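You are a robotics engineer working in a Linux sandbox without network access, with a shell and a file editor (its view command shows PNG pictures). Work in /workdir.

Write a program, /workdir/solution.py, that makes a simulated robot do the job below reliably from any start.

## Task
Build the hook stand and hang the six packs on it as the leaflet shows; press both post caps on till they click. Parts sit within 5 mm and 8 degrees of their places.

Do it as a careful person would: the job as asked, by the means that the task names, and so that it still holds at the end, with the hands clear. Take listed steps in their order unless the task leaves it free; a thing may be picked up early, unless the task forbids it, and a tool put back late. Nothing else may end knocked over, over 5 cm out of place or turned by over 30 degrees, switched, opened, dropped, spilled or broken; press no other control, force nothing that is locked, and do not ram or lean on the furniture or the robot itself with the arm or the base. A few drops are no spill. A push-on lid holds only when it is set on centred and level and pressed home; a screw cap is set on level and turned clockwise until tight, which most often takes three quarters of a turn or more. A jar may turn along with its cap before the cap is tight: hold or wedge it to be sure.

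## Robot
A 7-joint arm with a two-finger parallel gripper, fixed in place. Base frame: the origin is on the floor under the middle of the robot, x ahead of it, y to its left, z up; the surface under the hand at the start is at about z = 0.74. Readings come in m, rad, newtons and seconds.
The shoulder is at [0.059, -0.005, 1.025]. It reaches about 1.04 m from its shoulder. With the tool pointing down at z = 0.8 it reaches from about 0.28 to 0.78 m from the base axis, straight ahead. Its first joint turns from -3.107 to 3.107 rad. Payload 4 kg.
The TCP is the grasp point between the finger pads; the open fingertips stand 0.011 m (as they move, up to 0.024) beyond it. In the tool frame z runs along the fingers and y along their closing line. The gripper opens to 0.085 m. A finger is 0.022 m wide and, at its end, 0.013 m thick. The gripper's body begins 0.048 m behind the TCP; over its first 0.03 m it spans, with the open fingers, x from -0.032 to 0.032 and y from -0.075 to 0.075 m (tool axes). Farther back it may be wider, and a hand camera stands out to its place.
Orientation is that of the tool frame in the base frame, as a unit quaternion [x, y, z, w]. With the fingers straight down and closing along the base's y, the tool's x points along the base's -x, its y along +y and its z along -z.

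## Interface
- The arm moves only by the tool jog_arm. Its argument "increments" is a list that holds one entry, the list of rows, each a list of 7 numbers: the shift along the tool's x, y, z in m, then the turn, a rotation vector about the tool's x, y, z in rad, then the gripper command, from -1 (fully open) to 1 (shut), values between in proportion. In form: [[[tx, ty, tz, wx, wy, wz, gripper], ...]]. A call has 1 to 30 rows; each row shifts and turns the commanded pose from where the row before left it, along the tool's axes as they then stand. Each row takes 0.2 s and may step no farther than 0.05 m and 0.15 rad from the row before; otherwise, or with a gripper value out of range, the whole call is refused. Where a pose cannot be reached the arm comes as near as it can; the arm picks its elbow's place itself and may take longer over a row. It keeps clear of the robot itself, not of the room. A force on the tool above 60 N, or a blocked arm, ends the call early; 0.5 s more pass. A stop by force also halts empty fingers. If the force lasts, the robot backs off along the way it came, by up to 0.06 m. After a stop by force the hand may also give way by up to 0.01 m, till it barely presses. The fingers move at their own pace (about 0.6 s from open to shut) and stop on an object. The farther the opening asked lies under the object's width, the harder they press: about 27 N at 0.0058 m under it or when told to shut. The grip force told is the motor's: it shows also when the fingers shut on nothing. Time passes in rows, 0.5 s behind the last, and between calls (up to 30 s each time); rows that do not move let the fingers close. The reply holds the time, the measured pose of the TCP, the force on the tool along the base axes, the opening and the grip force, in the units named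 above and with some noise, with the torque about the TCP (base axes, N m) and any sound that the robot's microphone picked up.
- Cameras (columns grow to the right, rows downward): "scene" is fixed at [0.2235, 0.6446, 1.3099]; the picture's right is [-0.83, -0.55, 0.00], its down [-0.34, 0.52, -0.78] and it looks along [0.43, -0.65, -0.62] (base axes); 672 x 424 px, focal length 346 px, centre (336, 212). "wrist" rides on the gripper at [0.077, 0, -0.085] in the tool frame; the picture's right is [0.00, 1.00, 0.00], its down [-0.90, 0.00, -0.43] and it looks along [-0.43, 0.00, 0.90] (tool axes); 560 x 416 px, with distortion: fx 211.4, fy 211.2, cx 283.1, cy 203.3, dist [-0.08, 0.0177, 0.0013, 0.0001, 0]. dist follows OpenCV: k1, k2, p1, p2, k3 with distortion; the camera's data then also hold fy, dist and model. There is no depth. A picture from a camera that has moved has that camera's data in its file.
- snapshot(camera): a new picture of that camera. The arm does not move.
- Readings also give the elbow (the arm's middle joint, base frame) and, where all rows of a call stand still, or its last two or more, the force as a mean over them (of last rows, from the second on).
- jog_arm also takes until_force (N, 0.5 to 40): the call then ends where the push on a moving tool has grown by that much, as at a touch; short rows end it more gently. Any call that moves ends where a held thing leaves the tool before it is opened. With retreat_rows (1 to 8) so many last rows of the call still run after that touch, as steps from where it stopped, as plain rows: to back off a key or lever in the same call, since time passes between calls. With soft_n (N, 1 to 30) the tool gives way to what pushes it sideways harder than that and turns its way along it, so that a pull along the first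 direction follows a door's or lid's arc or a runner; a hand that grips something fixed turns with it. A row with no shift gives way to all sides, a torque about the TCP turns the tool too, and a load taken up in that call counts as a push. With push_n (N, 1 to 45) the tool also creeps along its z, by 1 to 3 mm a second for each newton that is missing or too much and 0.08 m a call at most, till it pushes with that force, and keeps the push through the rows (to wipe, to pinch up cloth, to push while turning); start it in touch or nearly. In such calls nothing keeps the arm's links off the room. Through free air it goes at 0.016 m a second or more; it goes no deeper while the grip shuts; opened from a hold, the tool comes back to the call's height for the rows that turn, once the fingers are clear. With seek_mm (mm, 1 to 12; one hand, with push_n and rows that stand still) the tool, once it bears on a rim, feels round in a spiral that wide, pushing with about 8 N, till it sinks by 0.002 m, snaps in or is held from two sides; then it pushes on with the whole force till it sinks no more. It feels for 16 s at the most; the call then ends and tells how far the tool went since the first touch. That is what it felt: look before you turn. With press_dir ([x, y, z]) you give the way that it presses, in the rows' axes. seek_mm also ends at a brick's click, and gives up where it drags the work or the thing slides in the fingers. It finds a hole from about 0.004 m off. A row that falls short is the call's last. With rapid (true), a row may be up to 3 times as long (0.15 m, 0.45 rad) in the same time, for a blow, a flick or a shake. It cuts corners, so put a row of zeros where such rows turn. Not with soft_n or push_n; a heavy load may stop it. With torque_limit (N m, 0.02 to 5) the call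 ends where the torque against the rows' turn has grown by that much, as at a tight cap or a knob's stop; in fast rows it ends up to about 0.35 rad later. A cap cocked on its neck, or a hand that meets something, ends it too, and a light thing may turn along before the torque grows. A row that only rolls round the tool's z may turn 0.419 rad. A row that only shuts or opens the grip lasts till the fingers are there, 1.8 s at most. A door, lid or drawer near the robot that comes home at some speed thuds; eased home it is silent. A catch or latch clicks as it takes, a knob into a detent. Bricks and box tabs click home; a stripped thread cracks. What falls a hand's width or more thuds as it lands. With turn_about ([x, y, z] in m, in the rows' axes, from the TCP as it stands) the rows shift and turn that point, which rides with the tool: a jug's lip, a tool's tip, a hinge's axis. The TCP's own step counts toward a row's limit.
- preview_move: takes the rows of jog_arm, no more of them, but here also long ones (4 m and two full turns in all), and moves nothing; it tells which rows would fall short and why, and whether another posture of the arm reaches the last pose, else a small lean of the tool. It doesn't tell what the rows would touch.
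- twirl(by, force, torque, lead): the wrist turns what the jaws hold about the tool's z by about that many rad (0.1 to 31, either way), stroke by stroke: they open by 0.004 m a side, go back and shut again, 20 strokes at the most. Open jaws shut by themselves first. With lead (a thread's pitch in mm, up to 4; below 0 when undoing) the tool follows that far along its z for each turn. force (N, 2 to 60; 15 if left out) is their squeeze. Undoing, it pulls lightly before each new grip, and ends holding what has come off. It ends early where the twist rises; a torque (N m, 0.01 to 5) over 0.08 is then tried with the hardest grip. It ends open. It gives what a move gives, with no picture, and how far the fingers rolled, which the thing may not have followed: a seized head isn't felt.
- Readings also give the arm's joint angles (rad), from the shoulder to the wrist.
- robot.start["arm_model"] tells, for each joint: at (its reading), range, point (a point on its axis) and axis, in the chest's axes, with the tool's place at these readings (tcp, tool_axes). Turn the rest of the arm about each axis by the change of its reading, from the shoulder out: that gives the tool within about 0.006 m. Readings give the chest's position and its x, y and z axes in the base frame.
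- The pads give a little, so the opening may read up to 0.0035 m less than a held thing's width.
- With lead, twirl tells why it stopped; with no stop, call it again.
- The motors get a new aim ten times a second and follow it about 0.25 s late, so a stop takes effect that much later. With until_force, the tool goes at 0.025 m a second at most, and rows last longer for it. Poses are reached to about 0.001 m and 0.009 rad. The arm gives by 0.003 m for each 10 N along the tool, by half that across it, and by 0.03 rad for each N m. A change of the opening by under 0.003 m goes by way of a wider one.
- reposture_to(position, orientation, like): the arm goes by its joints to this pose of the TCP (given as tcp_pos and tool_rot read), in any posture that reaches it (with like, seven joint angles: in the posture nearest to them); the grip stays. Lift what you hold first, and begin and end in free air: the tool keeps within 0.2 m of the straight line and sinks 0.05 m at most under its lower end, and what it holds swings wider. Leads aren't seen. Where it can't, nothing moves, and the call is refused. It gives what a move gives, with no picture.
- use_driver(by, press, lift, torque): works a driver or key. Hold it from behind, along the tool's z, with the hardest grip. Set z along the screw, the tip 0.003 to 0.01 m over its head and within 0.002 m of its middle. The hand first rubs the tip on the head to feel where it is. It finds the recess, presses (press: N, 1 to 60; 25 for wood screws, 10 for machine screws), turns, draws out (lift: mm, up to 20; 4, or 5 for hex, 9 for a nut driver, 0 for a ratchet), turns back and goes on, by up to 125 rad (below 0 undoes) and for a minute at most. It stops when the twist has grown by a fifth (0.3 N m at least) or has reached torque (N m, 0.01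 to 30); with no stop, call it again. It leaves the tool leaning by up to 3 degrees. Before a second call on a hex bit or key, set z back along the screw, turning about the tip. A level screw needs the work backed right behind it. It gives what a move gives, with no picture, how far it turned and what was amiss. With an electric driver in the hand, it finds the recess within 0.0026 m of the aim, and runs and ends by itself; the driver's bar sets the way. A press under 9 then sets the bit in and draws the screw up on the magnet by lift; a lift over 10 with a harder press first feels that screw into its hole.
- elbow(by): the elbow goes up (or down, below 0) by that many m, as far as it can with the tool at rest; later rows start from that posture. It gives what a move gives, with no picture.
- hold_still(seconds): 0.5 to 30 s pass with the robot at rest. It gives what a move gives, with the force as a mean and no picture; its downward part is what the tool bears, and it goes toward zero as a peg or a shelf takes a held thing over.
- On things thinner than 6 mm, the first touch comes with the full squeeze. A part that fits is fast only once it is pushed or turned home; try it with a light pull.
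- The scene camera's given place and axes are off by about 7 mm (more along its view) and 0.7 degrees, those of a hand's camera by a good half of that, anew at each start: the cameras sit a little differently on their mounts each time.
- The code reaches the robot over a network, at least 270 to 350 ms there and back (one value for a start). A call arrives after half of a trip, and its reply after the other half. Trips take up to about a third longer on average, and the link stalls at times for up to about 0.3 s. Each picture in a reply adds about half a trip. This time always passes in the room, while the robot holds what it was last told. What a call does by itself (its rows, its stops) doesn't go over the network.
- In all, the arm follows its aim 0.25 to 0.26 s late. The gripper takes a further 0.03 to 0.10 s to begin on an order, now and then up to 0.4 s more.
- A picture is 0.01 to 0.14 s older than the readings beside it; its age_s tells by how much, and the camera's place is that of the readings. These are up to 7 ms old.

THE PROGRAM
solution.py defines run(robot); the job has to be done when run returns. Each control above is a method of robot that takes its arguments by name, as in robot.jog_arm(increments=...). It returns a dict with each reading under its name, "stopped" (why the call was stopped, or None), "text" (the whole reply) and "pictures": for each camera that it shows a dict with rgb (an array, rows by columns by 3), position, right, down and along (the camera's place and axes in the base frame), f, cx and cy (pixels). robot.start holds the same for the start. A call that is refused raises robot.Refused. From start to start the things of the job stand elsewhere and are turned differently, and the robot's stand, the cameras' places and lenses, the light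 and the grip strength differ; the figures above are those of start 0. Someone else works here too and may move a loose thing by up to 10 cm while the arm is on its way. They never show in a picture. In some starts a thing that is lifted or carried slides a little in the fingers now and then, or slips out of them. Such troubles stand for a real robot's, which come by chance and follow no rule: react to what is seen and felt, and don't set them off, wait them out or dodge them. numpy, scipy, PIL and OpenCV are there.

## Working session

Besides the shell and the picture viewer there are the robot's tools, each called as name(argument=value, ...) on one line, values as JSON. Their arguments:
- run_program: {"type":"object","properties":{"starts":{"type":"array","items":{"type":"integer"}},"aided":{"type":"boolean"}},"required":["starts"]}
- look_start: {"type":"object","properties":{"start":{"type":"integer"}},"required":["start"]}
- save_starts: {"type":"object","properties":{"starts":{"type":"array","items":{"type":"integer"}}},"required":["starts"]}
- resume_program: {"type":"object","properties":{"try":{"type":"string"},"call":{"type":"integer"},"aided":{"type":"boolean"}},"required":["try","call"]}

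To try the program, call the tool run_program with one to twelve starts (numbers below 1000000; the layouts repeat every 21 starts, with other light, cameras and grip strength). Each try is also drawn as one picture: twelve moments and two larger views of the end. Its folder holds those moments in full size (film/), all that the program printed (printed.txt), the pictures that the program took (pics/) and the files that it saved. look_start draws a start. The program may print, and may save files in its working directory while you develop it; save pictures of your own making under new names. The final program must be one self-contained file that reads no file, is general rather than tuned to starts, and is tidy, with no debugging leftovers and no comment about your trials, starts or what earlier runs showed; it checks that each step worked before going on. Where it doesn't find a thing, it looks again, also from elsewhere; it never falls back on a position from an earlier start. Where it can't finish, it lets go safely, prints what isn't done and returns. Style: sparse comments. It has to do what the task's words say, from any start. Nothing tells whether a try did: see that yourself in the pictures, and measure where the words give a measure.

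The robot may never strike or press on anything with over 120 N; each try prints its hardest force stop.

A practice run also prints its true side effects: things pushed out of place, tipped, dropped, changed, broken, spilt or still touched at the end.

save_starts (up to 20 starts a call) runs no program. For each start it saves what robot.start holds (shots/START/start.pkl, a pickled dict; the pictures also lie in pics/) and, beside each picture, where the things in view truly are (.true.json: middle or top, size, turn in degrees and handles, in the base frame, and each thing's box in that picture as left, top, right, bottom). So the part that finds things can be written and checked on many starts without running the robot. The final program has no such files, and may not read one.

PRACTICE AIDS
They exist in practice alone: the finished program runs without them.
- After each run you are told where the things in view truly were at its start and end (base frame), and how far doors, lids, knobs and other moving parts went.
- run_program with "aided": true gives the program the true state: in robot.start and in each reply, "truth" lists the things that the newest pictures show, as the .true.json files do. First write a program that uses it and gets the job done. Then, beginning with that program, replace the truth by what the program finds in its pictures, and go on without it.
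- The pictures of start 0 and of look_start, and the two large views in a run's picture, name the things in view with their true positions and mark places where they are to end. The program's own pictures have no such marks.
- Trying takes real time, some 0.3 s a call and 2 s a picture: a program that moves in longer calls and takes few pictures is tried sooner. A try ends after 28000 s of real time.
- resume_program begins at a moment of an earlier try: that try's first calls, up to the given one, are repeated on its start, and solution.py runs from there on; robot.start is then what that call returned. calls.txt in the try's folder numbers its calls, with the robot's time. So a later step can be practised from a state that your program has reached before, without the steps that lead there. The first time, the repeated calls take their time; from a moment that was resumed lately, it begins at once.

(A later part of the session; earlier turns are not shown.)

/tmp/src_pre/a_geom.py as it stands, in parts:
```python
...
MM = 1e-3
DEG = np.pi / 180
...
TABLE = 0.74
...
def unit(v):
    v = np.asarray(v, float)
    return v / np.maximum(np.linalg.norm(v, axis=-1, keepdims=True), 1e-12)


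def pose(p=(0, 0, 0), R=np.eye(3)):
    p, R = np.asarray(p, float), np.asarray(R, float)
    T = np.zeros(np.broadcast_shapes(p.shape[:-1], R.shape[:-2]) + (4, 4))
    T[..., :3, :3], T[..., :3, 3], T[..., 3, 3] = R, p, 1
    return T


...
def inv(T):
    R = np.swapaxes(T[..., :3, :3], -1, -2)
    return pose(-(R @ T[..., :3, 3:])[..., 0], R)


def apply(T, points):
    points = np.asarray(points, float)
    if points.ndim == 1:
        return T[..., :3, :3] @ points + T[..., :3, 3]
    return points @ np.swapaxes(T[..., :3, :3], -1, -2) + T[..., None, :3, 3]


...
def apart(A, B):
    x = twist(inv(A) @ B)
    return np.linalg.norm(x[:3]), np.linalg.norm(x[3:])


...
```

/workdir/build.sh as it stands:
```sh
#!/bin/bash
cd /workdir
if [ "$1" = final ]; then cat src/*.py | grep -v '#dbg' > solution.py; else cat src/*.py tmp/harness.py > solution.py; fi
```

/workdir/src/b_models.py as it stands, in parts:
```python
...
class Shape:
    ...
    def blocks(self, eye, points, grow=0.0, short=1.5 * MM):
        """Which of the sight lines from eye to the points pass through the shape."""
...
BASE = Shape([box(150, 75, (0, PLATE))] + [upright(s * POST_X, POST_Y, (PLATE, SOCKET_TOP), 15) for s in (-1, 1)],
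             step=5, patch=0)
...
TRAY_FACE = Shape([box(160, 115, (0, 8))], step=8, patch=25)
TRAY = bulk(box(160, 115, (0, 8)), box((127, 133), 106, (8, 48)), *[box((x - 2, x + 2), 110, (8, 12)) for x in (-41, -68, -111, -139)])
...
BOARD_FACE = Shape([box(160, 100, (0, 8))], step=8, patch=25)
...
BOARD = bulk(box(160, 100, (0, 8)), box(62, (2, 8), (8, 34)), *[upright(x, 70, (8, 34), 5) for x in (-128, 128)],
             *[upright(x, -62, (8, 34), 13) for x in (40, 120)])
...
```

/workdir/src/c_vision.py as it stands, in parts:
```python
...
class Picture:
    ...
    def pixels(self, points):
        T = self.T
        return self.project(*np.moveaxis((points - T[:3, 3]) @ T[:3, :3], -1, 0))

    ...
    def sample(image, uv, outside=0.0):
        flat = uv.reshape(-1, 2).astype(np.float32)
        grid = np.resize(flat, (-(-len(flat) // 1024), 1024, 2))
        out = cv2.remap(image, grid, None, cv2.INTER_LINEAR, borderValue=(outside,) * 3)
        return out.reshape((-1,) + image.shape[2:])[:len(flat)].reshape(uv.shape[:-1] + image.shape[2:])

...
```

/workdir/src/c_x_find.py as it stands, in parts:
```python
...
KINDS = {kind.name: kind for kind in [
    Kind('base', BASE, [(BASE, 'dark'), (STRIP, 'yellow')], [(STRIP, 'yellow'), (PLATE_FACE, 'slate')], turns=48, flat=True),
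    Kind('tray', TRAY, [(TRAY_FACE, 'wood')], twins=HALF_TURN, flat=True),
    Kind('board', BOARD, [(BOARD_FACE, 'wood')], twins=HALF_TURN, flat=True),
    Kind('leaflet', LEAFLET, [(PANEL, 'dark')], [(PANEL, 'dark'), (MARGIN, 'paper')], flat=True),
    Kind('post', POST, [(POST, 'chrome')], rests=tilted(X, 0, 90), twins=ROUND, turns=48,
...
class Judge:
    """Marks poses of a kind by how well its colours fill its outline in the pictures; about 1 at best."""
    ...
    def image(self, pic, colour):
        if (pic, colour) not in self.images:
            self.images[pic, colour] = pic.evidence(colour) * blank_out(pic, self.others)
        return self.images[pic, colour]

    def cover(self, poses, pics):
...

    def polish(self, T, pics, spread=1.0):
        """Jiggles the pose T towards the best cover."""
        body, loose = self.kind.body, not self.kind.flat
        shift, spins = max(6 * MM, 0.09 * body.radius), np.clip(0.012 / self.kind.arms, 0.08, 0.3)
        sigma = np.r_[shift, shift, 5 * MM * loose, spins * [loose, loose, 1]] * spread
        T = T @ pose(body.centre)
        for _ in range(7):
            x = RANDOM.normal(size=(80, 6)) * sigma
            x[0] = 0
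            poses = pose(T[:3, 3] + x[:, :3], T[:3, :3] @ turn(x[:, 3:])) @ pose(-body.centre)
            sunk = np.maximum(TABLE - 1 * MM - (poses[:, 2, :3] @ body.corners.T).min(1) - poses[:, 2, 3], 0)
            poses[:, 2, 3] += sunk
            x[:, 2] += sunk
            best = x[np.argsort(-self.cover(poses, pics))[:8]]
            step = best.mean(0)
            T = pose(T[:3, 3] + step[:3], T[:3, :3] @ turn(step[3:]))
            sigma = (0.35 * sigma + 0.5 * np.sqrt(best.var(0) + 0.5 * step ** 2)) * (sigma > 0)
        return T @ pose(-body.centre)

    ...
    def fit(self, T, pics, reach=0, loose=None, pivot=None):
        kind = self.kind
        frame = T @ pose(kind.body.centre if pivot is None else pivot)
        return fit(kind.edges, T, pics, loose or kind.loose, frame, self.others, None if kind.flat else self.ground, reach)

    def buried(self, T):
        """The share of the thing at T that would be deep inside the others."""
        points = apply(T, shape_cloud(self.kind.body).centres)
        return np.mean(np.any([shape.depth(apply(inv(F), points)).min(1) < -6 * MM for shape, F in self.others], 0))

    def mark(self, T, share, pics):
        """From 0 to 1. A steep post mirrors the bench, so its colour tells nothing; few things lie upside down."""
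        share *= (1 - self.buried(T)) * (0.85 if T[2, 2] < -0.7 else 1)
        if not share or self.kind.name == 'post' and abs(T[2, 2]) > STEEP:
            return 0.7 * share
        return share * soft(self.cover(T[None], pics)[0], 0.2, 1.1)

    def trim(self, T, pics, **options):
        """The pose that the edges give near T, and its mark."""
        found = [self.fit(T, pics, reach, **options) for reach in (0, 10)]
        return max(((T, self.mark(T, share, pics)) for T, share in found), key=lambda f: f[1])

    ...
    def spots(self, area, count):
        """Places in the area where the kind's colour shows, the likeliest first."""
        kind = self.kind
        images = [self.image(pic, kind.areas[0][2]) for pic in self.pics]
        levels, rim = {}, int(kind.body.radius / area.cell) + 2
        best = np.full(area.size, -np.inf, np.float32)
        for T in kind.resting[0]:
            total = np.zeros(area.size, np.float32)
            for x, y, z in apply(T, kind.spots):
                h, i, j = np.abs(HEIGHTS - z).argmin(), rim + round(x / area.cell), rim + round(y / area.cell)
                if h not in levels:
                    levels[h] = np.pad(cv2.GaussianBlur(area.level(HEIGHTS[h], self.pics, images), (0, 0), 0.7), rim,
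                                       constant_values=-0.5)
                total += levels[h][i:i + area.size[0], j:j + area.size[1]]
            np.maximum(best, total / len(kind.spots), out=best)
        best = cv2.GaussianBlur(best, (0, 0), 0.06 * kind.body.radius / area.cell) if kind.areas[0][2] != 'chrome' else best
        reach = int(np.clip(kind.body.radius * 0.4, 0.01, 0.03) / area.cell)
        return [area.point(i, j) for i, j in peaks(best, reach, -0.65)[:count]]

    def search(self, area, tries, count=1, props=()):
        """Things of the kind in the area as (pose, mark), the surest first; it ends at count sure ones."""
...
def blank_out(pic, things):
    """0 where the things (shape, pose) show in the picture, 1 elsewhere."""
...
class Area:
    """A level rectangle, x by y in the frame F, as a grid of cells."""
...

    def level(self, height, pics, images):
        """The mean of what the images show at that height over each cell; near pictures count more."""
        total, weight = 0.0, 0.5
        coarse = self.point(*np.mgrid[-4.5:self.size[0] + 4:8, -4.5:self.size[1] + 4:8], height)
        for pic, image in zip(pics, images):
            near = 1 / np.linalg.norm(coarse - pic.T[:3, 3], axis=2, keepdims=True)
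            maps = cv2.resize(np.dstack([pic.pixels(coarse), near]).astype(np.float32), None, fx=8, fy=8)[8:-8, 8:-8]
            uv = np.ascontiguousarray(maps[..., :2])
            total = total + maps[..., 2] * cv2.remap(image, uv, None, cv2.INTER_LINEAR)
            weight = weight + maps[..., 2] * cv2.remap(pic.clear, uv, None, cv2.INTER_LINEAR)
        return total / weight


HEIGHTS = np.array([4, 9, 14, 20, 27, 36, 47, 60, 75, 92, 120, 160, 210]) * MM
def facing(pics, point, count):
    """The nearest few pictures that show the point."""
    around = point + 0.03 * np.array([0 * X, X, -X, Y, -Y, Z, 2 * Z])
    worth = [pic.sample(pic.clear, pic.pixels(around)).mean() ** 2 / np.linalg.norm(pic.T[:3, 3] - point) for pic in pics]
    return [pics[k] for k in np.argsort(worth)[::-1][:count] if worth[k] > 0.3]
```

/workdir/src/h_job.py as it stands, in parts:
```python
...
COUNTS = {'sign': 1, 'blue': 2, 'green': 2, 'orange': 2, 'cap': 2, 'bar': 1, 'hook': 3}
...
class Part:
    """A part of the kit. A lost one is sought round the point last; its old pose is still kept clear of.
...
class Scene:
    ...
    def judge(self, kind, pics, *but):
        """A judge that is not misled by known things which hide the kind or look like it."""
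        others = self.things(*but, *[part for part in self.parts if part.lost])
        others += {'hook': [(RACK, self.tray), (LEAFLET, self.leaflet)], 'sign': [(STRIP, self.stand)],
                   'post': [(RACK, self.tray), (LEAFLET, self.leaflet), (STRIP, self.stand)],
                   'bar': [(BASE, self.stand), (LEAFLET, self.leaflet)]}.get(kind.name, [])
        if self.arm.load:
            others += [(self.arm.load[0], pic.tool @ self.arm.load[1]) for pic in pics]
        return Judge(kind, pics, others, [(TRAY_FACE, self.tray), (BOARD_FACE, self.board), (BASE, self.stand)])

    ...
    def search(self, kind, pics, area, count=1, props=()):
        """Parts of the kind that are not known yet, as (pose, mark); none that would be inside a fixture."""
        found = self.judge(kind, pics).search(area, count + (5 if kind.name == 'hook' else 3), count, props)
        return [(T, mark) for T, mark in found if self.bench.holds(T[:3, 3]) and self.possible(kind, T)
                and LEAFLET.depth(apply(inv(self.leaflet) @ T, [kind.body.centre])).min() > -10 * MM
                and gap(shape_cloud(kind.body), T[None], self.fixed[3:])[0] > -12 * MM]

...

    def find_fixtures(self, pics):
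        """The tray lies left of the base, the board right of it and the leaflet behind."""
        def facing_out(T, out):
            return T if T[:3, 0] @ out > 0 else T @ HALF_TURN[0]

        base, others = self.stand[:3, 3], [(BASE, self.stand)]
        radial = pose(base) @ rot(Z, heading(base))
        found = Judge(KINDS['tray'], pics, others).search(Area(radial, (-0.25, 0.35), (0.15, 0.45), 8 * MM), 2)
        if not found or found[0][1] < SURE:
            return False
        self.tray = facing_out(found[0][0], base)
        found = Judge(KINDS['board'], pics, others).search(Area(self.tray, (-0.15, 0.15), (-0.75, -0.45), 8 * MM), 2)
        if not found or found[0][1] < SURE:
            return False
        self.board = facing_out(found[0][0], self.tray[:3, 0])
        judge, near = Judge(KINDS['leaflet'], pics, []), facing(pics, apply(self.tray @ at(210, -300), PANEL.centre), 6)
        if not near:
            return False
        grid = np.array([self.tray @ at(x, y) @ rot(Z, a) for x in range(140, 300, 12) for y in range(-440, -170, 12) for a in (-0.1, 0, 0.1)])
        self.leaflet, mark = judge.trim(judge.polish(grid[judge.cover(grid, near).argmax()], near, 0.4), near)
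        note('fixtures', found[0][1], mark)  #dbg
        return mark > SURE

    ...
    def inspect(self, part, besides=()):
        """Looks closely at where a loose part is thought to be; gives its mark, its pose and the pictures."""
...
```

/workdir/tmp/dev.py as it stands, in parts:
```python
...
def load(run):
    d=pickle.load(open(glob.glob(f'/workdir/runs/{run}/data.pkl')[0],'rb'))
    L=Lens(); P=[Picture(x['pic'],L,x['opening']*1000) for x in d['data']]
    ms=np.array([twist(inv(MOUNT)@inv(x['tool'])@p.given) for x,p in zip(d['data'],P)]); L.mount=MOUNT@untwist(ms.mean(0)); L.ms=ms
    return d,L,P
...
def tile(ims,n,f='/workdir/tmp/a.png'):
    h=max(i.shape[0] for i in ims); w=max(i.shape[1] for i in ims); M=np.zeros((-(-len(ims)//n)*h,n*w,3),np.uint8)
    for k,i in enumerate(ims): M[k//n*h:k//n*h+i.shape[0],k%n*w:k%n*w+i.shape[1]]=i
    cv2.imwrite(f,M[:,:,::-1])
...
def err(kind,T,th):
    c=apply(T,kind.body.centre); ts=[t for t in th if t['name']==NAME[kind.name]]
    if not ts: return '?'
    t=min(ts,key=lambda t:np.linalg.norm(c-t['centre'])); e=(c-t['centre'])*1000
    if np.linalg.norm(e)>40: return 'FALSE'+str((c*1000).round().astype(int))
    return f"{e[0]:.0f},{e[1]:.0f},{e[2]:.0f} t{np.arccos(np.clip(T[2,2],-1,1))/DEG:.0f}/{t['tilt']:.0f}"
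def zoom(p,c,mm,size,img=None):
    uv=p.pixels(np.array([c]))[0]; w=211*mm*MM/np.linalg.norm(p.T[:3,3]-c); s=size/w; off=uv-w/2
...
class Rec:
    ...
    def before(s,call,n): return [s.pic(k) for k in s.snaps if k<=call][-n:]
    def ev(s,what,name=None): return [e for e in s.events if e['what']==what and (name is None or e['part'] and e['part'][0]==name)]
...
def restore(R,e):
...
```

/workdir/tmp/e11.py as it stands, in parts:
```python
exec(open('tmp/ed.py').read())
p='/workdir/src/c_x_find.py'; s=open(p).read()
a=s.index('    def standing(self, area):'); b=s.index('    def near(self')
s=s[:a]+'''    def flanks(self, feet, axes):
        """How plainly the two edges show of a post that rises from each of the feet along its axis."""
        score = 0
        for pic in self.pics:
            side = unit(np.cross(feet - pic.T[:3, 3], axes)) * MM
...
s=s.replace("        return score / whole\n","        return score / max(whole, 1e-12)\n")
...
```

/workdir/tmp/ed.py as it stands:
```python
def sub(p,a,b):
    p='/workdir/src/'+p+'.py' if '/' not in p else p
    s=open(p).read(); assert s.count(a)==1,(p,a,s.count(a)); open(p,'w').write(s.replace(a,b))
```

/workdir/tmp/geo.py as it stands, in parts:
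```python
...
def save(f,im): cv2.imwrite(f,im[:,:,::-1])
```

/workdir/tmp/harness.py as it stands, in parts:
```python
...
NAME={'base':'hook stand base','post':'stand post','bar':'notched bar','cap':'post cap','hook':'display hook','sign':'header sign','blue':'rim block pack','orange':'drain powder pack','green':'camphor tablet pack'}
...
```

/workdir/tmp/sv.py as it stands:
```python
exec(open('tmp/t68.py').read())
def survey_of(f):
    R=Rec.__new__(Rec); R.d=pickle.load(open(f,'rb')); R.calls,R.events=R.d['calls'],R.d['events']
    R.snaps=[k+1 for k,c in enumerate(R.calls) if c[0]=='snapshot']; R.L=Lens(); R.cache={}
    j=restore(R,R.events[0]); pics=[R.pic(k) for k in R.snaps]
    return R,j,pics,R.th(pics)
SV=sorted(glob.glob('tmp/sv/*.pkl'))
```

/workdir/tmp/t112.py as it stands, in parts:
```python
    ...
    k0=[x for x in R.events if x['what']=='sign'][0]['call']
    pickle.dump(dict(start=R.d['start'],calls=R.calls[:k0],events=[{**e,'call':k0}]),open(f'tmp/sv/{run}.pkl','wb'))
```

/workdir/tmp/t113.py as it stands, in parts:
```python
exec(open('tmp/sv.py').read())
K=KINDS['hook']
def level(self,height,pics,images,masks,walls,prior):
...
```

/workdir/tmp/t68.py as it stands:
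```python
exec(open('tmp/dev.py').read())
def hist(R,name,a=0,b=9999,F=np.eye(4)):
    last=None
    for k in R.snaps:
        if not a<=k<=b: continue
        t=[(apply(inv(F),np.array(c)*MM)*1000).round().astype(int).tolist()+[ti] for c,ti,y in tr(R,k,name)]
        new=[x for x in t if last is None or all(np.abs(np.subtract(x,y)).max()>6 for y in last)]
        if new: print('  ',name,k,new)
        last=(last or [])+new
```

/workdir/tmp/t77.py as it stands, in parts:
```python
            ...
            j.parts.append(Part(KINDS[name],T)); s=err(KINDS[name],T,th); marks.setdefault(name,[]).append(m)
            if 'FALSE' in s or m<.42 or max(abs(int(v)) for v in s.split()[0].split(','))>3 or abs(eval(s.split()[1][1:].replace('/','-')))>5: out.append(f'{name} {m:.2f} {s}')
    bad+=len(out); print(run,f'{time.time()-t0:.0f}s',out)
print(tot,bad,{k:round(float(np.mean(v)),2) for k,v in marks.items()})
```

```bash
cd /workdir && export OMP_NUM_THREADS=1 OPENBLAS_NUM_THREADS=1; for r in 018_start133 018_start134 018_start144 019_start155; do grep -m1 " hook 0" runs/$r/log.txt; done; cat > tmp/t114.py <<'E'
exec(open('tmp/t113.py').read().split("V={")[0])
ims=[]
for run in sys.argv[1:]:
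    R,j,pics,th=survey_of(f'tmp/sv/{run}.pkl'); j.parts=[p for p in j.parts if p.kind is not K]
    J=j.judge(K,pics); hooks=[t for t in th if t['name']==NAME['hook']]; F=inv(j.tray)
    print(run,[((apply(F,np.array(t['centre']))*1000).round().tolist(),t['tilt']) for t in hooks])
    masks=[p.clear*blank_out(p,J.others) for p in pics]
    Area.level=lambda s,h,P,I:level(s,h,P,I,masks,[(TRAY,j.tray)],-3)
    sp=J.spots(j.bench,12); print([(apply(F,p)*1000).round()[:2].tolist() for p in sp])
    h=max(hooks,key=lambda t:next((k for k,p in enumerate(sp) if np.linalg.norm((p-t['centre'])[:2])<0.014),99)); c=np.array(h['centre'])
    near=facing(pics,c,3)
    ims+=[zoom(p,c,160,260)[0] for p in near]+[zoom(p,c,160,260,np.uint8(127+127*J.image(p,'chrome'))[...,None].repeat(3,2))[0] for p in near]
tile(ims,6)
E
python3 tmp/t114.py 018_start144 018_start133 018_start134 019_start155
```

```text
52 124s c18 w2 hook 0.57 0.57 0.38 0.20 0.20 0.09 
52 109s c21 w2 hook 0.52 0.34 0.24 0.24 0.18 0.13 
52 116s c20 w2 hook 0.64 0.49 0.43 0.24 0.21 0.14 0.13 
52 110s c23 w3 hook 0.48 0.35 0.28 0.26 0.26 0.23 0.19 0.03 
018_start144 [([-37.0, 96.0, 12.0], 104), ([-50.0, -76.0, 33.0], 5), ([167.0, -264.0, 18.0], 4)]
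[[168.0, -263.0], [-48.0, -59.0], [-39.0, 97.0], [-30.0, -374.0], [-21.0, -260.0], [-12.0, 7.0], [-105.0, 115.0], [-93.0, 295.0], [3.0, 295.0], [30.0, -800.0], [-66.0, -800.0], [252.0, -800.0]]
018_start133 [([0.0, -39.0, 26.0], 4), ([176.0, 99.0, 19.0], 4), ([77.0, -43.0, 26.0], 4)]
[[78.0, -41.0], [0.0, -41.0], [-36.0, -209.0], [177.0, 100.0], [-123.0, 166.0], [-21.0, -131.0], [-153.0, 130.0], [126.0, 133.0], [225.0, -800.0], [138.0, -800.0], [171.0, -800.0], [75.0, -800.0]]
018_start134 [([157.0, 44.0, 25.0], 4), ([180.0, -264.0, 18.0], 4), ([-34.0, 137.0, 19.0], 4)]
[[183.0, -266.0], [-33.0, 139.0], [-48.0, -335.0], [-18.0, -407.0], [-30.0, -371.0], [159.0, 43.0], [114.0, 109.0], [66.0, 148.0], [-261.0, -791.0], [-258.0, -797.0], [-270.0, -62.0], [-270.0, 34.0]]
019_start155 [([157.0, 42.0, 25.0], 4), ([180.0, -266.0, 18.0], 4), ([-34.0, 135.0, 19.0], 4)]
[[183.0, -266.0], [-33.0, 139.0], [-54.0, -323.0], [-21.0, -398.0], [-33.0, -365.0], [-81.0, -260.0], [159.0, 43.0], [114.0, 103.0], [63.0, 145.0], [102.0, 148.0], [-264.0, -800.0], [-270.0, -797.0]]
```

View /workdir/tmp/a.png

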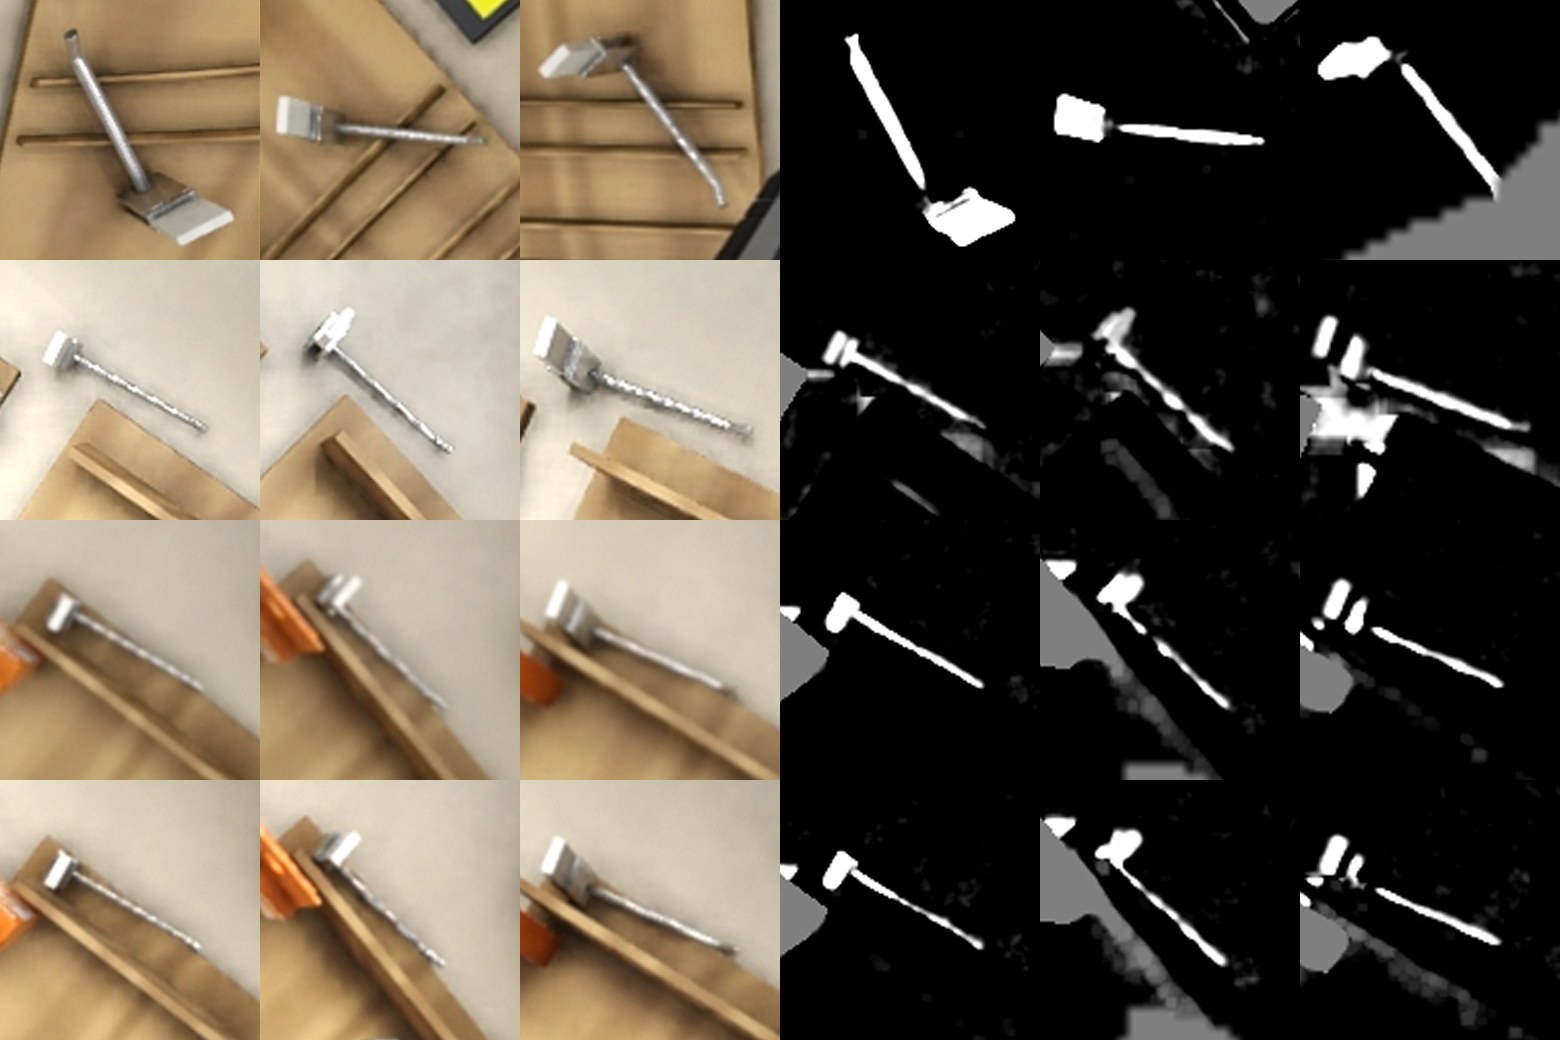

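```bash
cd /workdir && export OMP_NUM_THREADS=1 OPENBLAS_NUM_THREADS=1; grep -n "\.level(\|\.floors\|TRAY_FACE\|BOARD_FACE" src/*.py | cut -c1-170; cat > tmp/e1.py <<'E'
exec(open('tmp/ed.py').read())
sub('c_x_find','''        images = [self.image(pic, kind.areas[0][2]) for pic in self.pics]
''','''        images = [np.dstack([self.image(pic, kind.areas[0][2]), pic.clear * blank_out(pic, self.others)]) for pic in self.pics]
''')
sub('c_x_find','''                    levels[h] = np.pad(cv2.GaussianBlur(area.level(HEIGHTS[h], self.pics, images), (0, 0), 0.7), rim,
                                       constant_values=-0.5)
''','''                    level = area.level(HEIGHTS[h], self.pics, images, self.floors)
                    levels[h] = np.pad(cv2.GaussianBlur(level, (0, 0), 0.7), rim, constant_values=-0.5)
''')
sub('c_x_find','''    def level(self, height, pics, images):
        """The mean of what the images show at that height over each cell; near pictures count more."""
        total, weight = 0.0, 0.5
''','''    def level(self, height, pics, images, hiders):
        """The mean of what the images (value, weight) show at that height over each cell; near pictures count more."""
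        sums = np.array([-0.5, 0.5])
''')
sub('c_x_find','''            maps = cv2.resize(np.dstack([pic.pixels(coarse), near]).astype(np.float32), None, fx=8, fy=8)[8:-8, 8:-8]
            uv = np.ascontiguousarray(maps[..., :2])
            total = total + maps[..., 2] * cv2.remap(image, uv, None, cv2.INTER_LINEAR)
            weight = weight + maps[..., 2] * cv2.remap(pic.clear, uv, None, cv2.INTER_LINEAR)
        return total / weight
''','''            for shape, T in hiders:
                hidden = shape.blocks(apply(inv(T), pic.T[:3, 3]), apply(inv(T), coarse.reshape(-1, 3)), short=10 * MM)
                near[hidden.reshape(near.shape)] = 0
            maps = cv2.resize(np.dstack([pic.pixels(coarse), near]).astype(np.float32), None, fx=8, fy=8)[8:-8, 8:-8]
            sums = sums + maps[..., 2:] * cv2.remap(image, np.ascontiguousarray(maps[..., :2]), None, cv2.INTER_LINEAR)
        return sums[..., 0] / sums[..., 1]
''')
sub('h_job','[(TRAY_FACE, self.tray), (BOARD_FACE, self.board), (BASE, self.stand)])','[(TRAY, self.tray), (BOARD, self.board), (BASE, self.stand)])')
sub('h_job',"count + (5 if kind.name == 'hook' else 3)","count + (7 if kind.name == 'hook' else 3)")
E
python3 tmp/e1.py; ./build.sh; cat > tmp/t115.py <<'E'
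exec(open('tmp/sv.py').read())
tot=0; bad=0; marks={}
for f in SV[int(sys.argv[1])::2]:
    R,j,pics,th=survey_of(f); out=[]; t0=time.time()
    st=Judge(KINDS['base'],pics[:1],[]).search(Area(pose(Z*TABLE),(-0.1,0.85),(-0.75,0.8),5*MM),7)[:1]
    if not st or st[0][1]<.25 or apart(st[0][0],j.stand)[0]>.015: out.append(('base',st and st[0][1]))
    keep=j.tray,j.board,j.leaflet
    if not j.find_fixtures(pics[:4]) or max(apart(a,b)[0] for a,b in zip(keep,(j.tray,j.board,j.leaflet)))>.02: out.append('fixtures')
    j.tray,j.board,j.leaflet=keep; j.parts=j.parts[:2]
    for name,count in COUNTS.items():
        found=j.search(KINDS[name],pics,j.bench,count)
        for T,m in (found+[(None,0)]*count)[:count]:
            tot+=1
            if T is None: out.append(name+' none'); continue
            j.parts.append(Part(KINDS[name],T)); s=err(KINDS[name],T,th); marks.setdefault(name,[]).append(m)
            if 'FALSE' in s or m<.42 or max(abs(int(v)) for v in s.split()[0].split(','))>3 or abs(eval(s.split()[1][1:].replace('/','-')))>5: out.append(f'{name} {m:.2f} {s}')
    bad+=len(out)
    if out: print(f[7:-4],f'{time.time()-t0:.0f}s',out,flush=True)
print(tot,bad,{k:round(float(np.mean(v)),2) for k,v in marks.items()})
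E
time (python3 tmp/t115.py 0 & python3 tmp/t115.py 1; wait)
```

```text
src/b_models.py:151:TRAY_FACE = Shape([box(160, 115, (0, 8))], step=8, patch=25)
src/b_models.py:156:BOARD_FACE = Shape([box(160, 100, (0, 8))], step=8, patch=25)
src/c_x_find.py:61:    Kind('tray', TRAY, [(TRAY_FACE, 'wood')], twins=HALF_TURN, flat=True),
src/c_x_find.py:62:    Kind('board', BOARD, [(BOARD_FACE, 'wood')], twins=HALF_TURN, flat=True),
src/c_x_find.py:83:        self.kind, self.pics, self.others, self.floors = kind, pics, others, floors
src/c_x_find.py:125:        for shape, F in self.floors:
src/c_x_find.py:293:                    levels[h] = np.pad(cv2.GaussianBlur(area.level(HEIGHTS[h], self.pics, images), (0, 0), 0.7), rim,
src/h_job.py:80:        return Judge(kind, pics, others, [(TRAY_FACE, self.tray), (BOARD_FACE, self.board), (BASE, self.stand)])
018_start127 11s ['cap 0.74 2,1,5 t16/0']
018_start130 12s ['cap 0.77 2,-0,2 t10/0', 'hook 0.41 4,-1,2 t15/4']
018_start129 13s ['blue 0.41 -0,1,0 t1/0']
018_start133 12s ['hook 0.39 FALSE[614 151 762]']
018_start134 12s ['cap 0.58 2,1,2 t16/0', 'hook 0.28 1,0,-0 t5/4']
018_start144 13s ['cap 0.71 1,1,1 t6/0', 'hook 0.36 1,4,-4 t5/5']
019_start148 10s ['hook 0.59 1,1,6 t72/90']
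019_start151 12s ['blue 0.39 -0,-0,0 t1/0', 'cap 0.65 2,-0,3 t14/0', 'hook 0.41 1,-1,0 t4/4']
019_start153 12s ['blue 0.41 0,1,-0 t0/0', 'hook 0.42 -1,1,0 t90/90']
019_start156 10s ['sign 0.63 -19,1,0 t0/0']
019_start155 13s ['hook 0.34 -1,3,2 t7/4', 'hook 0.27 FALSE[509 574 775]']
019_start157 11s ['cap 0.60 0,-1,1 t92/0']
023_start160 12s ['cap 0.65 0,-1,4 t20/0', 'cap 0.54 2,3,2 t121/0']
023_start164 13s ['hook 0.35 2,-0,-0 t4/4']
023_start163 11s ['cap 0.58 -0,1,1 t90/0', 'hook 0.59 -3,1,3 t100/90']
023_start166 11s ['cap 0.75 1,1,1 t90/0']
023_start165 14s ['hook 0.42 -2,1,1 t103/104']
023_start168 14s ['orange 0.10 22,13,-24 t102/0', 'hook 0.41 -1,-0,-0 t4/4']
023_start167 13s ['cap 0.74 1,-1,1 t82/90']
023_start169 10s ['cap 0.87 -0,0,3 t17/0', 'hook 0.60 2,-1,6 t73/90']
024_start173 11s ['cap 0.60 0,-1,2 t84/0']
024_start175 10s ['cap 0.76 1,-1,1 t86/0']
024_start176 13s ['hook 0.41 2,0,-0 t5/4']
024_start177 10s ['sign 0.68 -20,-1,0 t1/0']
024_start179 10s ['cap 0.67 -0,1,1 t86/0']
024_start180 11s ['cap 0.76 1,1,1 t6/0']
312 21 {'sign': 0.73, 'blue': 0.67, 'green': 0.65, 'orange': 0.74, 'cap': 0.75, 'bar': 0.83, 'hook': 0.57}
024_start182 10s ['hook 0.50 -0,0,4 t75/90']
312 17 {'sign': 0.77, 'blue': 0.71, 'green': 0.68, 'orange': 0.75, 'cap': 0.81, 'bar': 0.82, 'hook': 0.57}
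real	4m34.564s
user	8m58.946s
sys	0m1.570s
```

```bash
cd /workdir && export OMP_NUM_THREADS=1 OPENBLAS_NUM_THREADS=1; grep -m1 " orange 0" runs/023_start168/log.txt; cat > tmp/t116.py <<'E'
exec(open('tmp/sv.py').read())
for run,name in (a.split(':') for a in sys.argv[1:]):
    R,j,pics,th=survey_of(f'tmp/sv/{run}.pkl'); K=KINDS[name]; true=[p for p in j.parts if p.kind is K]
    order=list(COUNTS); j.parts=[p for p in j.parts if p.kind.name=='post' or order.index(p.kind.name)<order.index(name)]
    J=j.judge(K,pics); F=inv(j.tray); print(run,[((apply(F,np.array(t['centre']))*1000).round().tolist(),t['tilt']) for t in th if t['name']==NAME[name]])
    for p in J.spots(j.bench,10):
        A,m=J.near(p,pose(R=j.bench.F[:3,:3])); P=facing(pics,p+Z*.02,5)
        print('  ',(apply(F,p)*1000).round()[:2],round(m,2),err(K,A,th),J.fit(A,P)[1].__round__(2),J.cover(A[None],P).round(2))
    for p in true:
        P=facing(pics,p.centre,5); print('  known',err(K,p.T,th),round(J.trim(p.T,P)[1],2),round(J.fit(p.T,P)[1],2),J.cover(p.T[None],P).round(2))
E
python3 tmp/t116.py 018_start133:hook 019_start155:hook 023_start168:orange
```

```text
50 109s c14 w2 orange 0.81 0.10 0.08 0.01 
018_start133 [([0.0, -39.0, 26.0], 4), ([176.0, 99.0, 19.0], 4), ([77.0, -43.0, 26.0], 4)]
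   [ 78. -41.] 0.58 1,0,1 t2/4 0.7 [0.57]
   [  0. -41.] 0.57 1,-1,-1 t4/4 0.71 [0.53]
   [ -36. -209.] 0.08 FALSE[ 394 -166  767] 0.31 [-0.05]
   [ -33. -317.] 0.0 FALSE[ 327 -242  758] 0.51 [-0.54]
   [-123.  166.] 0.34 FALSE[617 160 762] 0.4 [0.61]
   [177. 100.] 0.21 1,-0,-0 t3/4 0.63 [0.02]
   [-141.  130.] 0.16 FALSE[567 154 774] 0.27 [0.3]
   [ -21. -131.] 0.16 FALSE[ 467 -117  769] 0.33 [0.2]
   [ 171. -800.] 0.06 FALSE[ 113 -741  791] 0.18 [0.]
   [126. 133.] 0.0 FALSE[758 -36 757] 0.29 [-0.87]
  known 1,-1,-1 t4/4 0.57 0.71 [0.53]
  known 1,0,-1 t4/4 0.57 0.71 [0.54]
  known 0,-0,-1 t4/4 0.2 0.62 [-0.]
019_start155 [([157.0, 42.0, 25.0], 4), ([180.0, -266.0, 18.0], 4), ([-34.0, 135.0, 19.0], 4)]
   [ 183. -266.] 0.47 4,2,2 t12/4 0.61 [0.57]
   [-33. 139.] 0.39 1,3,-0 t4/4 0.63 [0.34]
   [126. 106.] 0.23 FALSE[563 549 789] 0.31 [0.49]
   [ -54. -323.] 0.0 FALSE[381 117 759] 0.47 [-0.41]
   [ -21. -398.] 0.0 FALSE[414  42 769] 0.36 [-0.5]
   [ -81. -260.] 0.0 FALSE[361 170 761] 0.33 [-0.43]
   [159.  43.] 0.2 1,2,-1 t5/4 0.52 [0.07]
   [ 63. 145.] 0.29 FALSE[510 576 774] 0.31 [0.74]
   [ -96. -737.] 0.0 FALSE[ 340 -308  759] 0.14 [-0.75]
   [-270. -767.] 0.0 FALSE[ 166 -338  759] 0.26 [-0.95]
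  known 4,2,1 t11/4 0.5 0.61 [0.57]
  known 2,2,0 t5/4 0.2 0.53 [0.08]
  known -0,2,-0 t4/4 0.39 0.62 [0.35]
023_start168 [([75.0, -172.0, 49.0], 0), ([12.0, -188.0, 49.0], 0)]
   [  75. -173.] 0.81 0,1,0 t0/0 0.81 [0.88]
   [  12. -188.] 0.1 22,14,-25 t102/0 0.16 [0.39]
   [ 237. -422.] 0.03 FALSE[719 -57 772] 0.08 [0.11]
   [ 231. -455.] 0.09 FALSE[711 -70 791] 0.14 [0.35]
   [  -6. -284.] 0.0 FALSE[479  93 789] 0.01 [-0.87]
   [ -42. -281.] 0.0 FALSE[443  96 789] 0.03 [-0.87]
   [  42. -287.] 0.0 FALSE[527  90 789] 0.0 [-0.86]
   [ 252. -230.] 0.0 FALSE[736 147 789] 0.03 [-0.63]
   [ -48. -800.] 0.01 FALSE[ 433 -450  790] 0.03 [0.]
   [ 126. -800.] 0.01 FALSE[ 607 -451  792] 0.05 [-0.01]
  known 0,1,0 t0/0 0.78 0.77 [0.92]
  known -0,-0,-0 t0/0 0.75 0.75 [0.86]
```

```bash
cd /workdir && export OMP_NUM_THREADS=1 OPENBLAS_NUM_THREADS=1; grep -n "def soft" -A3 src/*.py; cat > tmp/t117.py <<'E'
exec(open('tmp/t68.py').read())
K=KINDS['hook']
def cover2(J,T,pics,floor,mid,wid):
    score=whole=0; points,areas,colour=K.areas[0]
    for pic in pics:
        P=apply(T,points); A=areas@T[:3,:3].T; v=unit(P-pic.T[:3,3]); n=unit(A); c=-(v*n).sum(1)
        w=np.maximum(-(v*A).sum(1),0)/((P-pic.T[:3,3])**2).sum(1)*(floor+(1-floor)*soft(v[:,2]+2*c*n[:,2],mid,wid))
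        e=pic.sample(J.image(pic,colour),pic.pixels(P)); score+=w@e; whole+=w@(0.05+np.abs(e))
    return score/max(whole,1e-12)
out=[]
for d in sorted(glob.glob('runs/019_*')+glob.glob('runs/02[34]_*'))[int(sys.argv[1])::2]:
    R=Rec(os.path.basename(d))
    for e in R.ev('inspect','hook')+R.ev('candidate','hook'):
        j=restore(R,e); T=e['part'][1]; P=R.before(e['call'],2); part=j.parts[e['part'][2]]; c=apply(T,K.body.centre)
        if e['what']=='candidate': P=facing(R.before(e['call'],6),c,5)
        if not P: continue
        J=j.judge(K,P,part); ts=[t for p in P for t in p.truth or [] if t['name']==NAME['hook']]
        t=min(ts,key=lambda t:np.linalg.norm(c-t['centre']),default=None); far=np.linalg.norm(c-t['centre']) if t else 1; tilt=np.arccos(np.clip(T[2,2],-1,1))/DEG
        cls=1 if far<.006 and abs(tilt-t['tilt'])<20 else 0 if far>.03 else 2
        s=J.fit(T,P)[1]*(1-J.buried(T))*(0.85 if T[2,2]<-.7 else 1)
        out.append((cls,e['what']=='inspect',tilt,s,J.cover(T[None],P)[0],cover2(J,T,P,0.2,0,0.6),cover2(J,T,P,0,0,0.6),cover2(J,T,P,0.1,0.3,0.6)))
    del R
np.save(f'tmp/hk{sys.argv[1]}.npy',np.array(out,float))
E
time (python3 tmp/t117.py 0 & python3 tmp/t117.py 1; wait)
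cat > tmp/t118.py <<'E'
import numpy as np
D=np.r_[np.load('tmp/hk0.npy'),np.load('tmp/hk1.npy')]
soft=lambda x,m,w:np.clip((x-m)/w+.5,0,1)
for ins in (1,0):
  d=D[D[:,1]==ins]; t,f,w=d[:,0]==1,d[:,0]==0,d[:,0]==2; print('inspect' if ins else 'cand',t.sum(),f.sum(),w.sum())
  for name,m in [('share',d[:,3])]+[(f'c{k} {a} {b}',d[:,3]*soft(d[:,4+k],a,b)) for k in range(4) for a,b in ((.2,1.1),(.1,1.6),(0.3,1.1))]:
    auc=(m[t][:,None]>m[f][None]).mean(); 
    print(f'{name:12} auc {auc:.3f} true',np.percentile(m[t],(2,10,50)).round(2),'up',np.percentile(m[t&(d[:,2]<20)],(2,10,50)).round(2),'false',np.percentile(m[f],(50,90,98)).round(2),'wrong',np.percentile(m[w],(50,90)).round(2))
E
python3 tmp/t118.py
```

```text
src/c_vision.py:4:def soft(x, edge, width):
src/c_vision.py-5-    return np.clip((x - edge) / width + 0.5, 0, 1)
src/c_vision.py-6-
src/c_vision.py-7-
inspect 228 152 11
share        auc 0.994 true [0.53 0.57 0.62] up [0.55 0.57 0.63] false [0.29 0.4  0.51] wrong [0.44 0.62]
c0 0.2 1.1   auc 0.978 true [0.29 0.42 0.55] up [0.29 0.47 0.56] false [0.19 0.35 0.4 ] wrong [0.36 0.53]
c0 0.1 1.6   auc 0.986 true [0.33 0.42 0.51] up [0.33 0.45 0.52] false [0.18 0.32 0.37] wrong [0.34 0.5 ]
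c0 0.3 1.1   auc 0.973 true [0.24 0.36 0.5 ] up [0.24 0.42 0.51] false [0.16 0.31 0.37] wrong [0.32 0.47]
c1 0.2 1.1   auc 0.992 true [0.44 0.54 0.61] up [0.45 0.56 0.62] false [0.18 0.36 0.44] wrong [0.41 0.5 ]
c1 0.1 1.6   auc 0.994 true [0.43 0.52 0.6 ] up [0.43 0.54 0.6 ] false [0.18 0.33 0.43] wrong [0.39 0.48]
c1 0.3 1.1   auc 0.992 true [0.38 0.52 0.61] up [0.39 0.54 0.61] false [0.16 0.32 0.4 ] wrong [0.4 0.5]
c2 0.2 1.1   auc 0.994 true [0.47 0.55 0.62] up [0.51 0.56 0.62] false [0.18 0.36 0.46] wrong [0.42 0.5 ]
c2 0.1 1.6   auc 0.995 true [0.46 0.54 0.61] up [0.48 0.55 0.62] false [0.19 0.33 0.44] wrong [0.39 0.49]
c2 0.3 1.1   auc 0.993 true [0.42 0.55 0.62] up [0.46 0.56 0.62] false [0.16 0.33 0.42] wrong [0.4 0.5]
c3 0.2 1.1   auc 0.992 true [0.43 0.55 0.62] up [0.48 0.56 0.62] false [0.18 0.36 0.45] wrong [0.41 0.5 ]
c3 0.1 1.6   auc 0.994 true [0.43 0.53 0.61] up [0.45 0.55 0.61] false [0.18 0.33 0.43] wrong [0.39 0.49]
c3 0.3 1.1   auc 0.992 true [0.38 0.53 0.61] up [0.43 0.55 0.62] false [0.16 0.33 0.42] wrong [0.4 0.5]
cand 36 225 16
share        auc 0.936 true [0.26 0.4  0.55] up [0.25 0.37 0.63] false [0.28 0.43 0.52] wrong [0.35 0.42]
c0 0.2 1.1   auc 0.784 true [0.   0.05 0.33] up [0.01 0.07 0.32] false [0.1  0.31 0.46] wrong [0.11 0.35]
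c0 0.1 1.6   auc 0.842 true [0.03 0.12 0.36] up [0.03 0.13 0.35] false [0.13 0.29 0.42] wrong [0.15 0.33]
c0 0.3 1.1   auc 0.743 true [0.   0.02 0.28] up [0.01 0.04 0.26] false [0.07 0.28 0.42] wrong [0.08 0.31]
c1 0.2 1.1   auc 0.843 true [0.   0.06 0.49] up [0.01 0.07 0.49] false [0.1  0.31 0.47] wrong [0.15 0.39]
c1 0.1 1.6   auc 0.873 true [0.02 0.13 0.47] up [0.03 0.13 0.47] false [0.13 0.29 0.44] wrong [0.17 0.36]
c1 0.3 1.1   auc 0.824 true [0.   0.03 0.44] up [0.01 0.04 0.43] false [0.08 0.28 0.44] wrong [0.11 0.35]
c2 0.2 1.1   auc 0.852 true [0.   0.09 0.54] up [0.02 0.08 0.55] false [0.11 0.31 0.47] wrong [0.16 0.39]
c2 0.1 1.6   auc 0.884 true [0.03 0.15 0.51] up [0.03 0.14 0.52] false [0.13 0.3  0.45] wrong [0.18 0.37]
c2 0.3 1.1   auc 0.833 true [0.   0.05 0.5 ] up [0.01 0.05 0.49] false [0.07 0.28 0.45] wrong [0.12 0.36]
c3 0.2 1.1   auc 0.851 true [0.   0.08 0.52] up [0.01 0.07 0.51] false [0.1  0.32 0.47] wrong [0.12 0.39]
c3 0.1 1.6   auc 0.876 true [0.02 0.14 0.49] up [0.03 0.13 0.49] false [0.13 0.29 0.45] wrong [0.16 0.37]
c3 0.3 1.1   auc 0.830 true [0.   0.04 0.47] up [0.01 0.04 0.45] false [0.08 0.29 0.45] wrong [0.09 0.37]
real	1m4.310s
user	1m53.062s
sys	0m2.998s
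```

```bash
cd /workdir && cat > tmp/t118.py <<'E'
import numpy as np
D=np.r_[np.load('tmp/hk0.npy'),np.load('tmp/hk1.npy')]
soft=lambda x,m,w:np.clip((x-m)/w+.5,0,1)
for name,fn in [('old',lambda d:d[:,3]*soft(d[:,4],.2,1.1))]+[(f'c2 {a} {b} {s} {o}',lambda d,a=a,b=b,s=s,o=o:s*np.maximum(d[:,3]-o,0)*soft(d[:,6],a,b)) for a,b in ((.2,1.1),(.1,1.6),(0,2),(-.1,1.4)) for s,o in ((1,0),(.9,0),(1,.07),(1.3,.2))]:
  row=f'{name:22}'
  for ins in (1,0):
    d=D[D[:,1]==ins]; t,f=d[:,0]==1,d[:,0]==0; m=fn(d)
    row+=f' | true<.42 {(m[t]<.42).sum():3} <.3 {(m[t]<.3).sum():3} <.18 {(m[t]<.18).sum():3} false>.42 {(m[f]>.42).sum():3} >.3 {(m[f]>.3).sum():3} >.18 {(m[f]>.18).sum():3}'
  print(row)
E
python3 tmp/t118.py
```

```text
old                    | true<.42  23 <.3   7 <.18   1 false>.42   3 >.3  31 >.18  77 | true<.42  24 <.3  15 <.18  11 false>.42   7 >.3  24 >.18  63
c2 0.2 1.1 1 0         | true<.42   2 <.3   0 <.18   0 false>.42   6 >.3  36 >.18  77 | true<.42  10 <.3   9 <.18   7 false>.42   9 >.3  25 >.18  68
c2 0.2 1.1 0.9 0       | true<.42   4 <.3   1 <.18   0 false>.42   3 >.3  23 >.18  72 | true<.42  14 <.3  10 <.18   8 false>.42   6 >.3  17 >.18  58
c2 0.2 1.1 1 0.07      | true<.42   6 <.3   1 <.18   0 false>.42   2 >.3  12 >.18  59 | true<.42  15 <.3  10 <.18   9 false>.42   4 >.3  13 >.18  41
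c2 0.2 1.1 1.3 0.2     | true<.42   9 <.3   1 <.18   0 false>.42   2 >.3   6 >.18  26 | true<.42  15 <.3  10 <.18   9 false>.42   1 >.3   9 >.18  20
c2 0.1 1.6 1 0         | true<.42   2 <.3   0 <.18   0 false>.42   4 >.3  28 >.18  80 | true<.42  13 <.3   9 <.18   6 false>.42   7 >.3  23 >.18  75
c2 0.1 1.6 0.9 0       | true<.42   7 <.3   1 <.18   0 false>.42   2 >.3  15 >.18  69 | true<.42  15 <.3   9 <.18   6 false>.42   2 >.3  14 >.18  58
c2 0.1 1.6 1 0.07      | true<.42   9 <.3   1 <.18   0 false>.42   2 >.3   9 >.18  58 | true<.42  15 <.3  10 <.18   7 false>.42   2 >.3  12 >.18  43
c2 0.1 1.6 1.3 0.2     | true<.42  11 <.3   1 <.18   0 false>.42   2 >.3   4 >.18  25 | true<.42  17 <.3  12 <.18   8 false>.42   1 >.3   8 >.18  21
c2 0 2 1 0             | true<.42   1 <.3   0 <.18   0 false>.42   4 >.3  27 >.18  84 | true<.42  13 <.3   9 <.18   4 false>.42   6 >.3  21 >.18  85
c2 0 2 0.9 0           | true<.42   8 <.3   1 <.18   0 false>.42   2 >.3  13 >.18  71 | true<.42  15 <.3   9 <.18   5 false>.42   2 >.3  13 >.18  65
c2 0 2 1 0.07          | true<.42  11 <.3   1 <.18   0 false>.42   2 >.3   7 >.18  60 | true<.42  16 <.3  10 <.18   6 false>.42   1 >.3  12 >.18  48
c2 0 2 1.3 0.2         | true<.42  15 <.3   1 <.18   0 false>.42   1 >.3   4 >.18  24 | true<.42  19 <.3  12 <.18   7 false>.42   0 >.3   7 >.18  21
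c2 -0.1 1.4 1 0        | true<.42   1 <.3   0 <.18   0 false>.42   6 >.3  46 >.18 101 | true<.42  10 <.3   8 <.18   3 false>.42  11 >.3  39 >.18 107
c2 -0.1 1.4 0.9 0      | true<.42   1 <.3   0 <.18   0 false>.42   4 >.3  29 >.18  91 | true<.42  12 <.3   9 <.18   4 false>.42   7 >.3  22 >.18  93
c2 -0.1 1.4 1 0.07     | true<.42   1 <.3   0 <.18   0 false>.42   3 >.3  18 >.18  72 | true<.42  12 <.3   9 <.18   5 false>.42   4 >.3  17 >.18  68
c2 -0.1 1.4 1.3 0.2    | true<.42   3 <.3   1 <.18   0 false>.42   3 >.3   7 >.18  32 | true<.42  13 <.3   9 <.18   6 false>.42   2 >.3  10 >.18  27
```

```bash
cd /workdir && export OMP_NUM_THREADS=1 OPENBLAS_NUM_THREADS=1; cp solution.py tmp/sol_before.py; cat > tmp/e1.py <<'E'
exec(open('tmp/ed.py').read())
sub('c_x_find','''    def polish(self, T, pics, spread=1.0):''','''    def sheen(self, T, pics):
        """Like cover, for just those faces of a bare metal thing at T that mirror what is above."""
        points, areas, colour = self.kind.areas[0]
        points, areas, score, whole = apply(T, points), areas @ T[:3, :3].T, 0.0, 1e-12
        for pic in pics:
            rays, normals = points - pic.T[:3, 3], unit(areas)
            upward = unit(rays)[:, 2] - 2 * (unit(rays) * normals).sum(1) * normals[:, 2]
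            shown = np.maximum(-(unit(rays) * areas).sum(1), 0) / (rays ** 2).sum(1) * soft(upward, 0, 0.6)
            values = pic.sample(self.image(pic, colour), pic.pixels(points))
            score, whole = score + shown @ values, whole + shown @ (0.05 + np.abs(values))
        return score / whole

    def polish(self, T, pics, spread=1.0):''')
sub('c_x_find','''            return 0.7 * share
''','''            return 0.7 * share
        if self.kind.name == 'hook':
            return 1.2 * max(share - 0.14, 0) * soft(self.sheen(T, pics), -0.05, 1.4)
''')
E
python3 tmp/e1.py; sed -i 's/upward = unit(rays)/rising = unit(rays)/; s/soft(upward, 0, 0.6)/soft(rising, 0, 0.6)/' src/c_x_find.py; ./build.sh; cat tmp/t101.py; head -4 tmp/dev.py
```

```text
exec(open('tmp/t68.py').read())
# replays inspect on the recorded pictures: t101 kind run:call...
name=sys.argv[1]; K=KINDS[name]
for a in sys.argv[2:]:
    run,c=a.split(':'); R=Rec(run); e=[e for e in R.ev('inspect',name) if e['call']<=int(c)][-1]; j=restore(R,e); part=j.parts[e['part'][2]]
    pics=R.before(e['call'],2); j.portraits=lambda *a,**k: pics; j.close_ups=lambda *a,**k: []; T0=part.T
    out=[]
    for _ in range(3):
        part.T=T0; m,T,_=j.inspect(part); out.append(f'{m:.2f} {err(K,T,pics[-1].truth)}')
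    print(a,part.lost,out)
import sys,glob,pickle,json,time,os
import numpy as np,cv2
for f in sorted(glob.glob('/workdir/src/*.py')): exec(compile(open(f).read(),f,'exec'))
BASE_LOOKS=[(BASE,'dark'),(STRIP,'yellow')]
```

```bash
cd /workdir && export OMP_NUM_THREADS=1 OPENBLAS_NUM_THREADS=1; cat > tmp/t119.py <<'E'
exec(open('tmp/t68.py').read())
K=KINDS['hook']; n=ok0=ok1=0; low=0; fm=[]
def good(T,ts):
    c=apply(T,K.body.centre); t=min(ts,key=lambda t:np.linalg.norm(c-t['centre']))
    return np.linalg.norm(c-t['centre'])<.0055 and abs(np.arccos(np.clip(T[2,2],-1,1))/DEG-t['tilt'])<20, np.linalg.norm(c-t['centre'])
for d in sorted(glob.glob('runs/02[34]_*'))[int(sys.argv[1])::2]:
    run=os.path.basename(d); R=Rec(run); nf=0
    for e in R.ev('inspect','hook'):
        j=restore(R,e); part=j.parts[e['part'][2]]; pics=R.before(e['call'],2); ts=[t for p in pics for t in p.truth or [] if t['name']==NAME['hook']]
        if part.T is None or not ts: continue
        there=good(part.T,ts)[1]<.045
        if not there:
            nf+=1
            if nf>8: continue
        j.portraits=lambda *a,**k: pics; j.close_ups=lambda *a,**k: []
        m,T,_=j.inspect(part); a,b=good(e['part'][1],ts)[0],good(T,ts)[0]
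        if not there:
            if not b: fm.append(m)
            continue
        n+=1; ok0+=a; ok1+=b; low+=b and m<.42
        if a!=b or not b and m>.3 or b and m<.42: print(run,e['call'],part.lost,'old',err(K,e['part'][1],ts),'new',f'{m:.2f}',err(K,T,ts),flush=True)
    del R
print(n,ok0,ok1,'low',low,'false',len(fm),np.sort(fm)[-8:].round(2))
E
time (python3 tmp/t119.py 0 & python3 tmp/t119.py 1; wait)
```

```text
023_start161 354 True old 3,-2,4 t71/84 new 0.58 1,-1,1 t83/84
023_start162 382 True old FALSE[731 141 785] new 0.47 1,2,2 t165/166
023_start162 507 True old 6,-4,18 t53/160 new 0.45 2,-2,3 t162/160
023_start162 514 True old 16,4,16 t15/160 new 0.34 5,-10,4 t87/160
023_start162 532 True old 15,-4,22 t15/160 new 0.39 3,1,3 t164/160
023_start162 540 True old 27,-3,22 t15/160 new 0.52 19,-3,24 t17/160
023_start169 488 False old 1,-2,7 t72/90 new 0.64 1,-2,7 t72/90
023_start162 943 False old 22,8,20 t28/160 new 0.38 3,3,3 t158/160
023_start162 1000 False old 22,5,22 t18/160 new 0.31 18,-11,12 t90/160
024_start171 639 True old -4,-3,2 t94/90 new 0.58 -4,-3,2 t94/90
023_start166 485 False old -2,-1,4 t94/91 new 0.54 -2,-1,6 t91/91
68 64 65 low 0 false 0 []
024_start182 977 True old 1,2,1 t124/90 new 0.68 1,1,0 t90/90
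99 85 89 low 2 false 16 [0.09 0.12 0.17 0.18 0.18 0.18 0.2  0.22]
real	1m34.055s
user	2m21.328s
sys	0m1.764s
```

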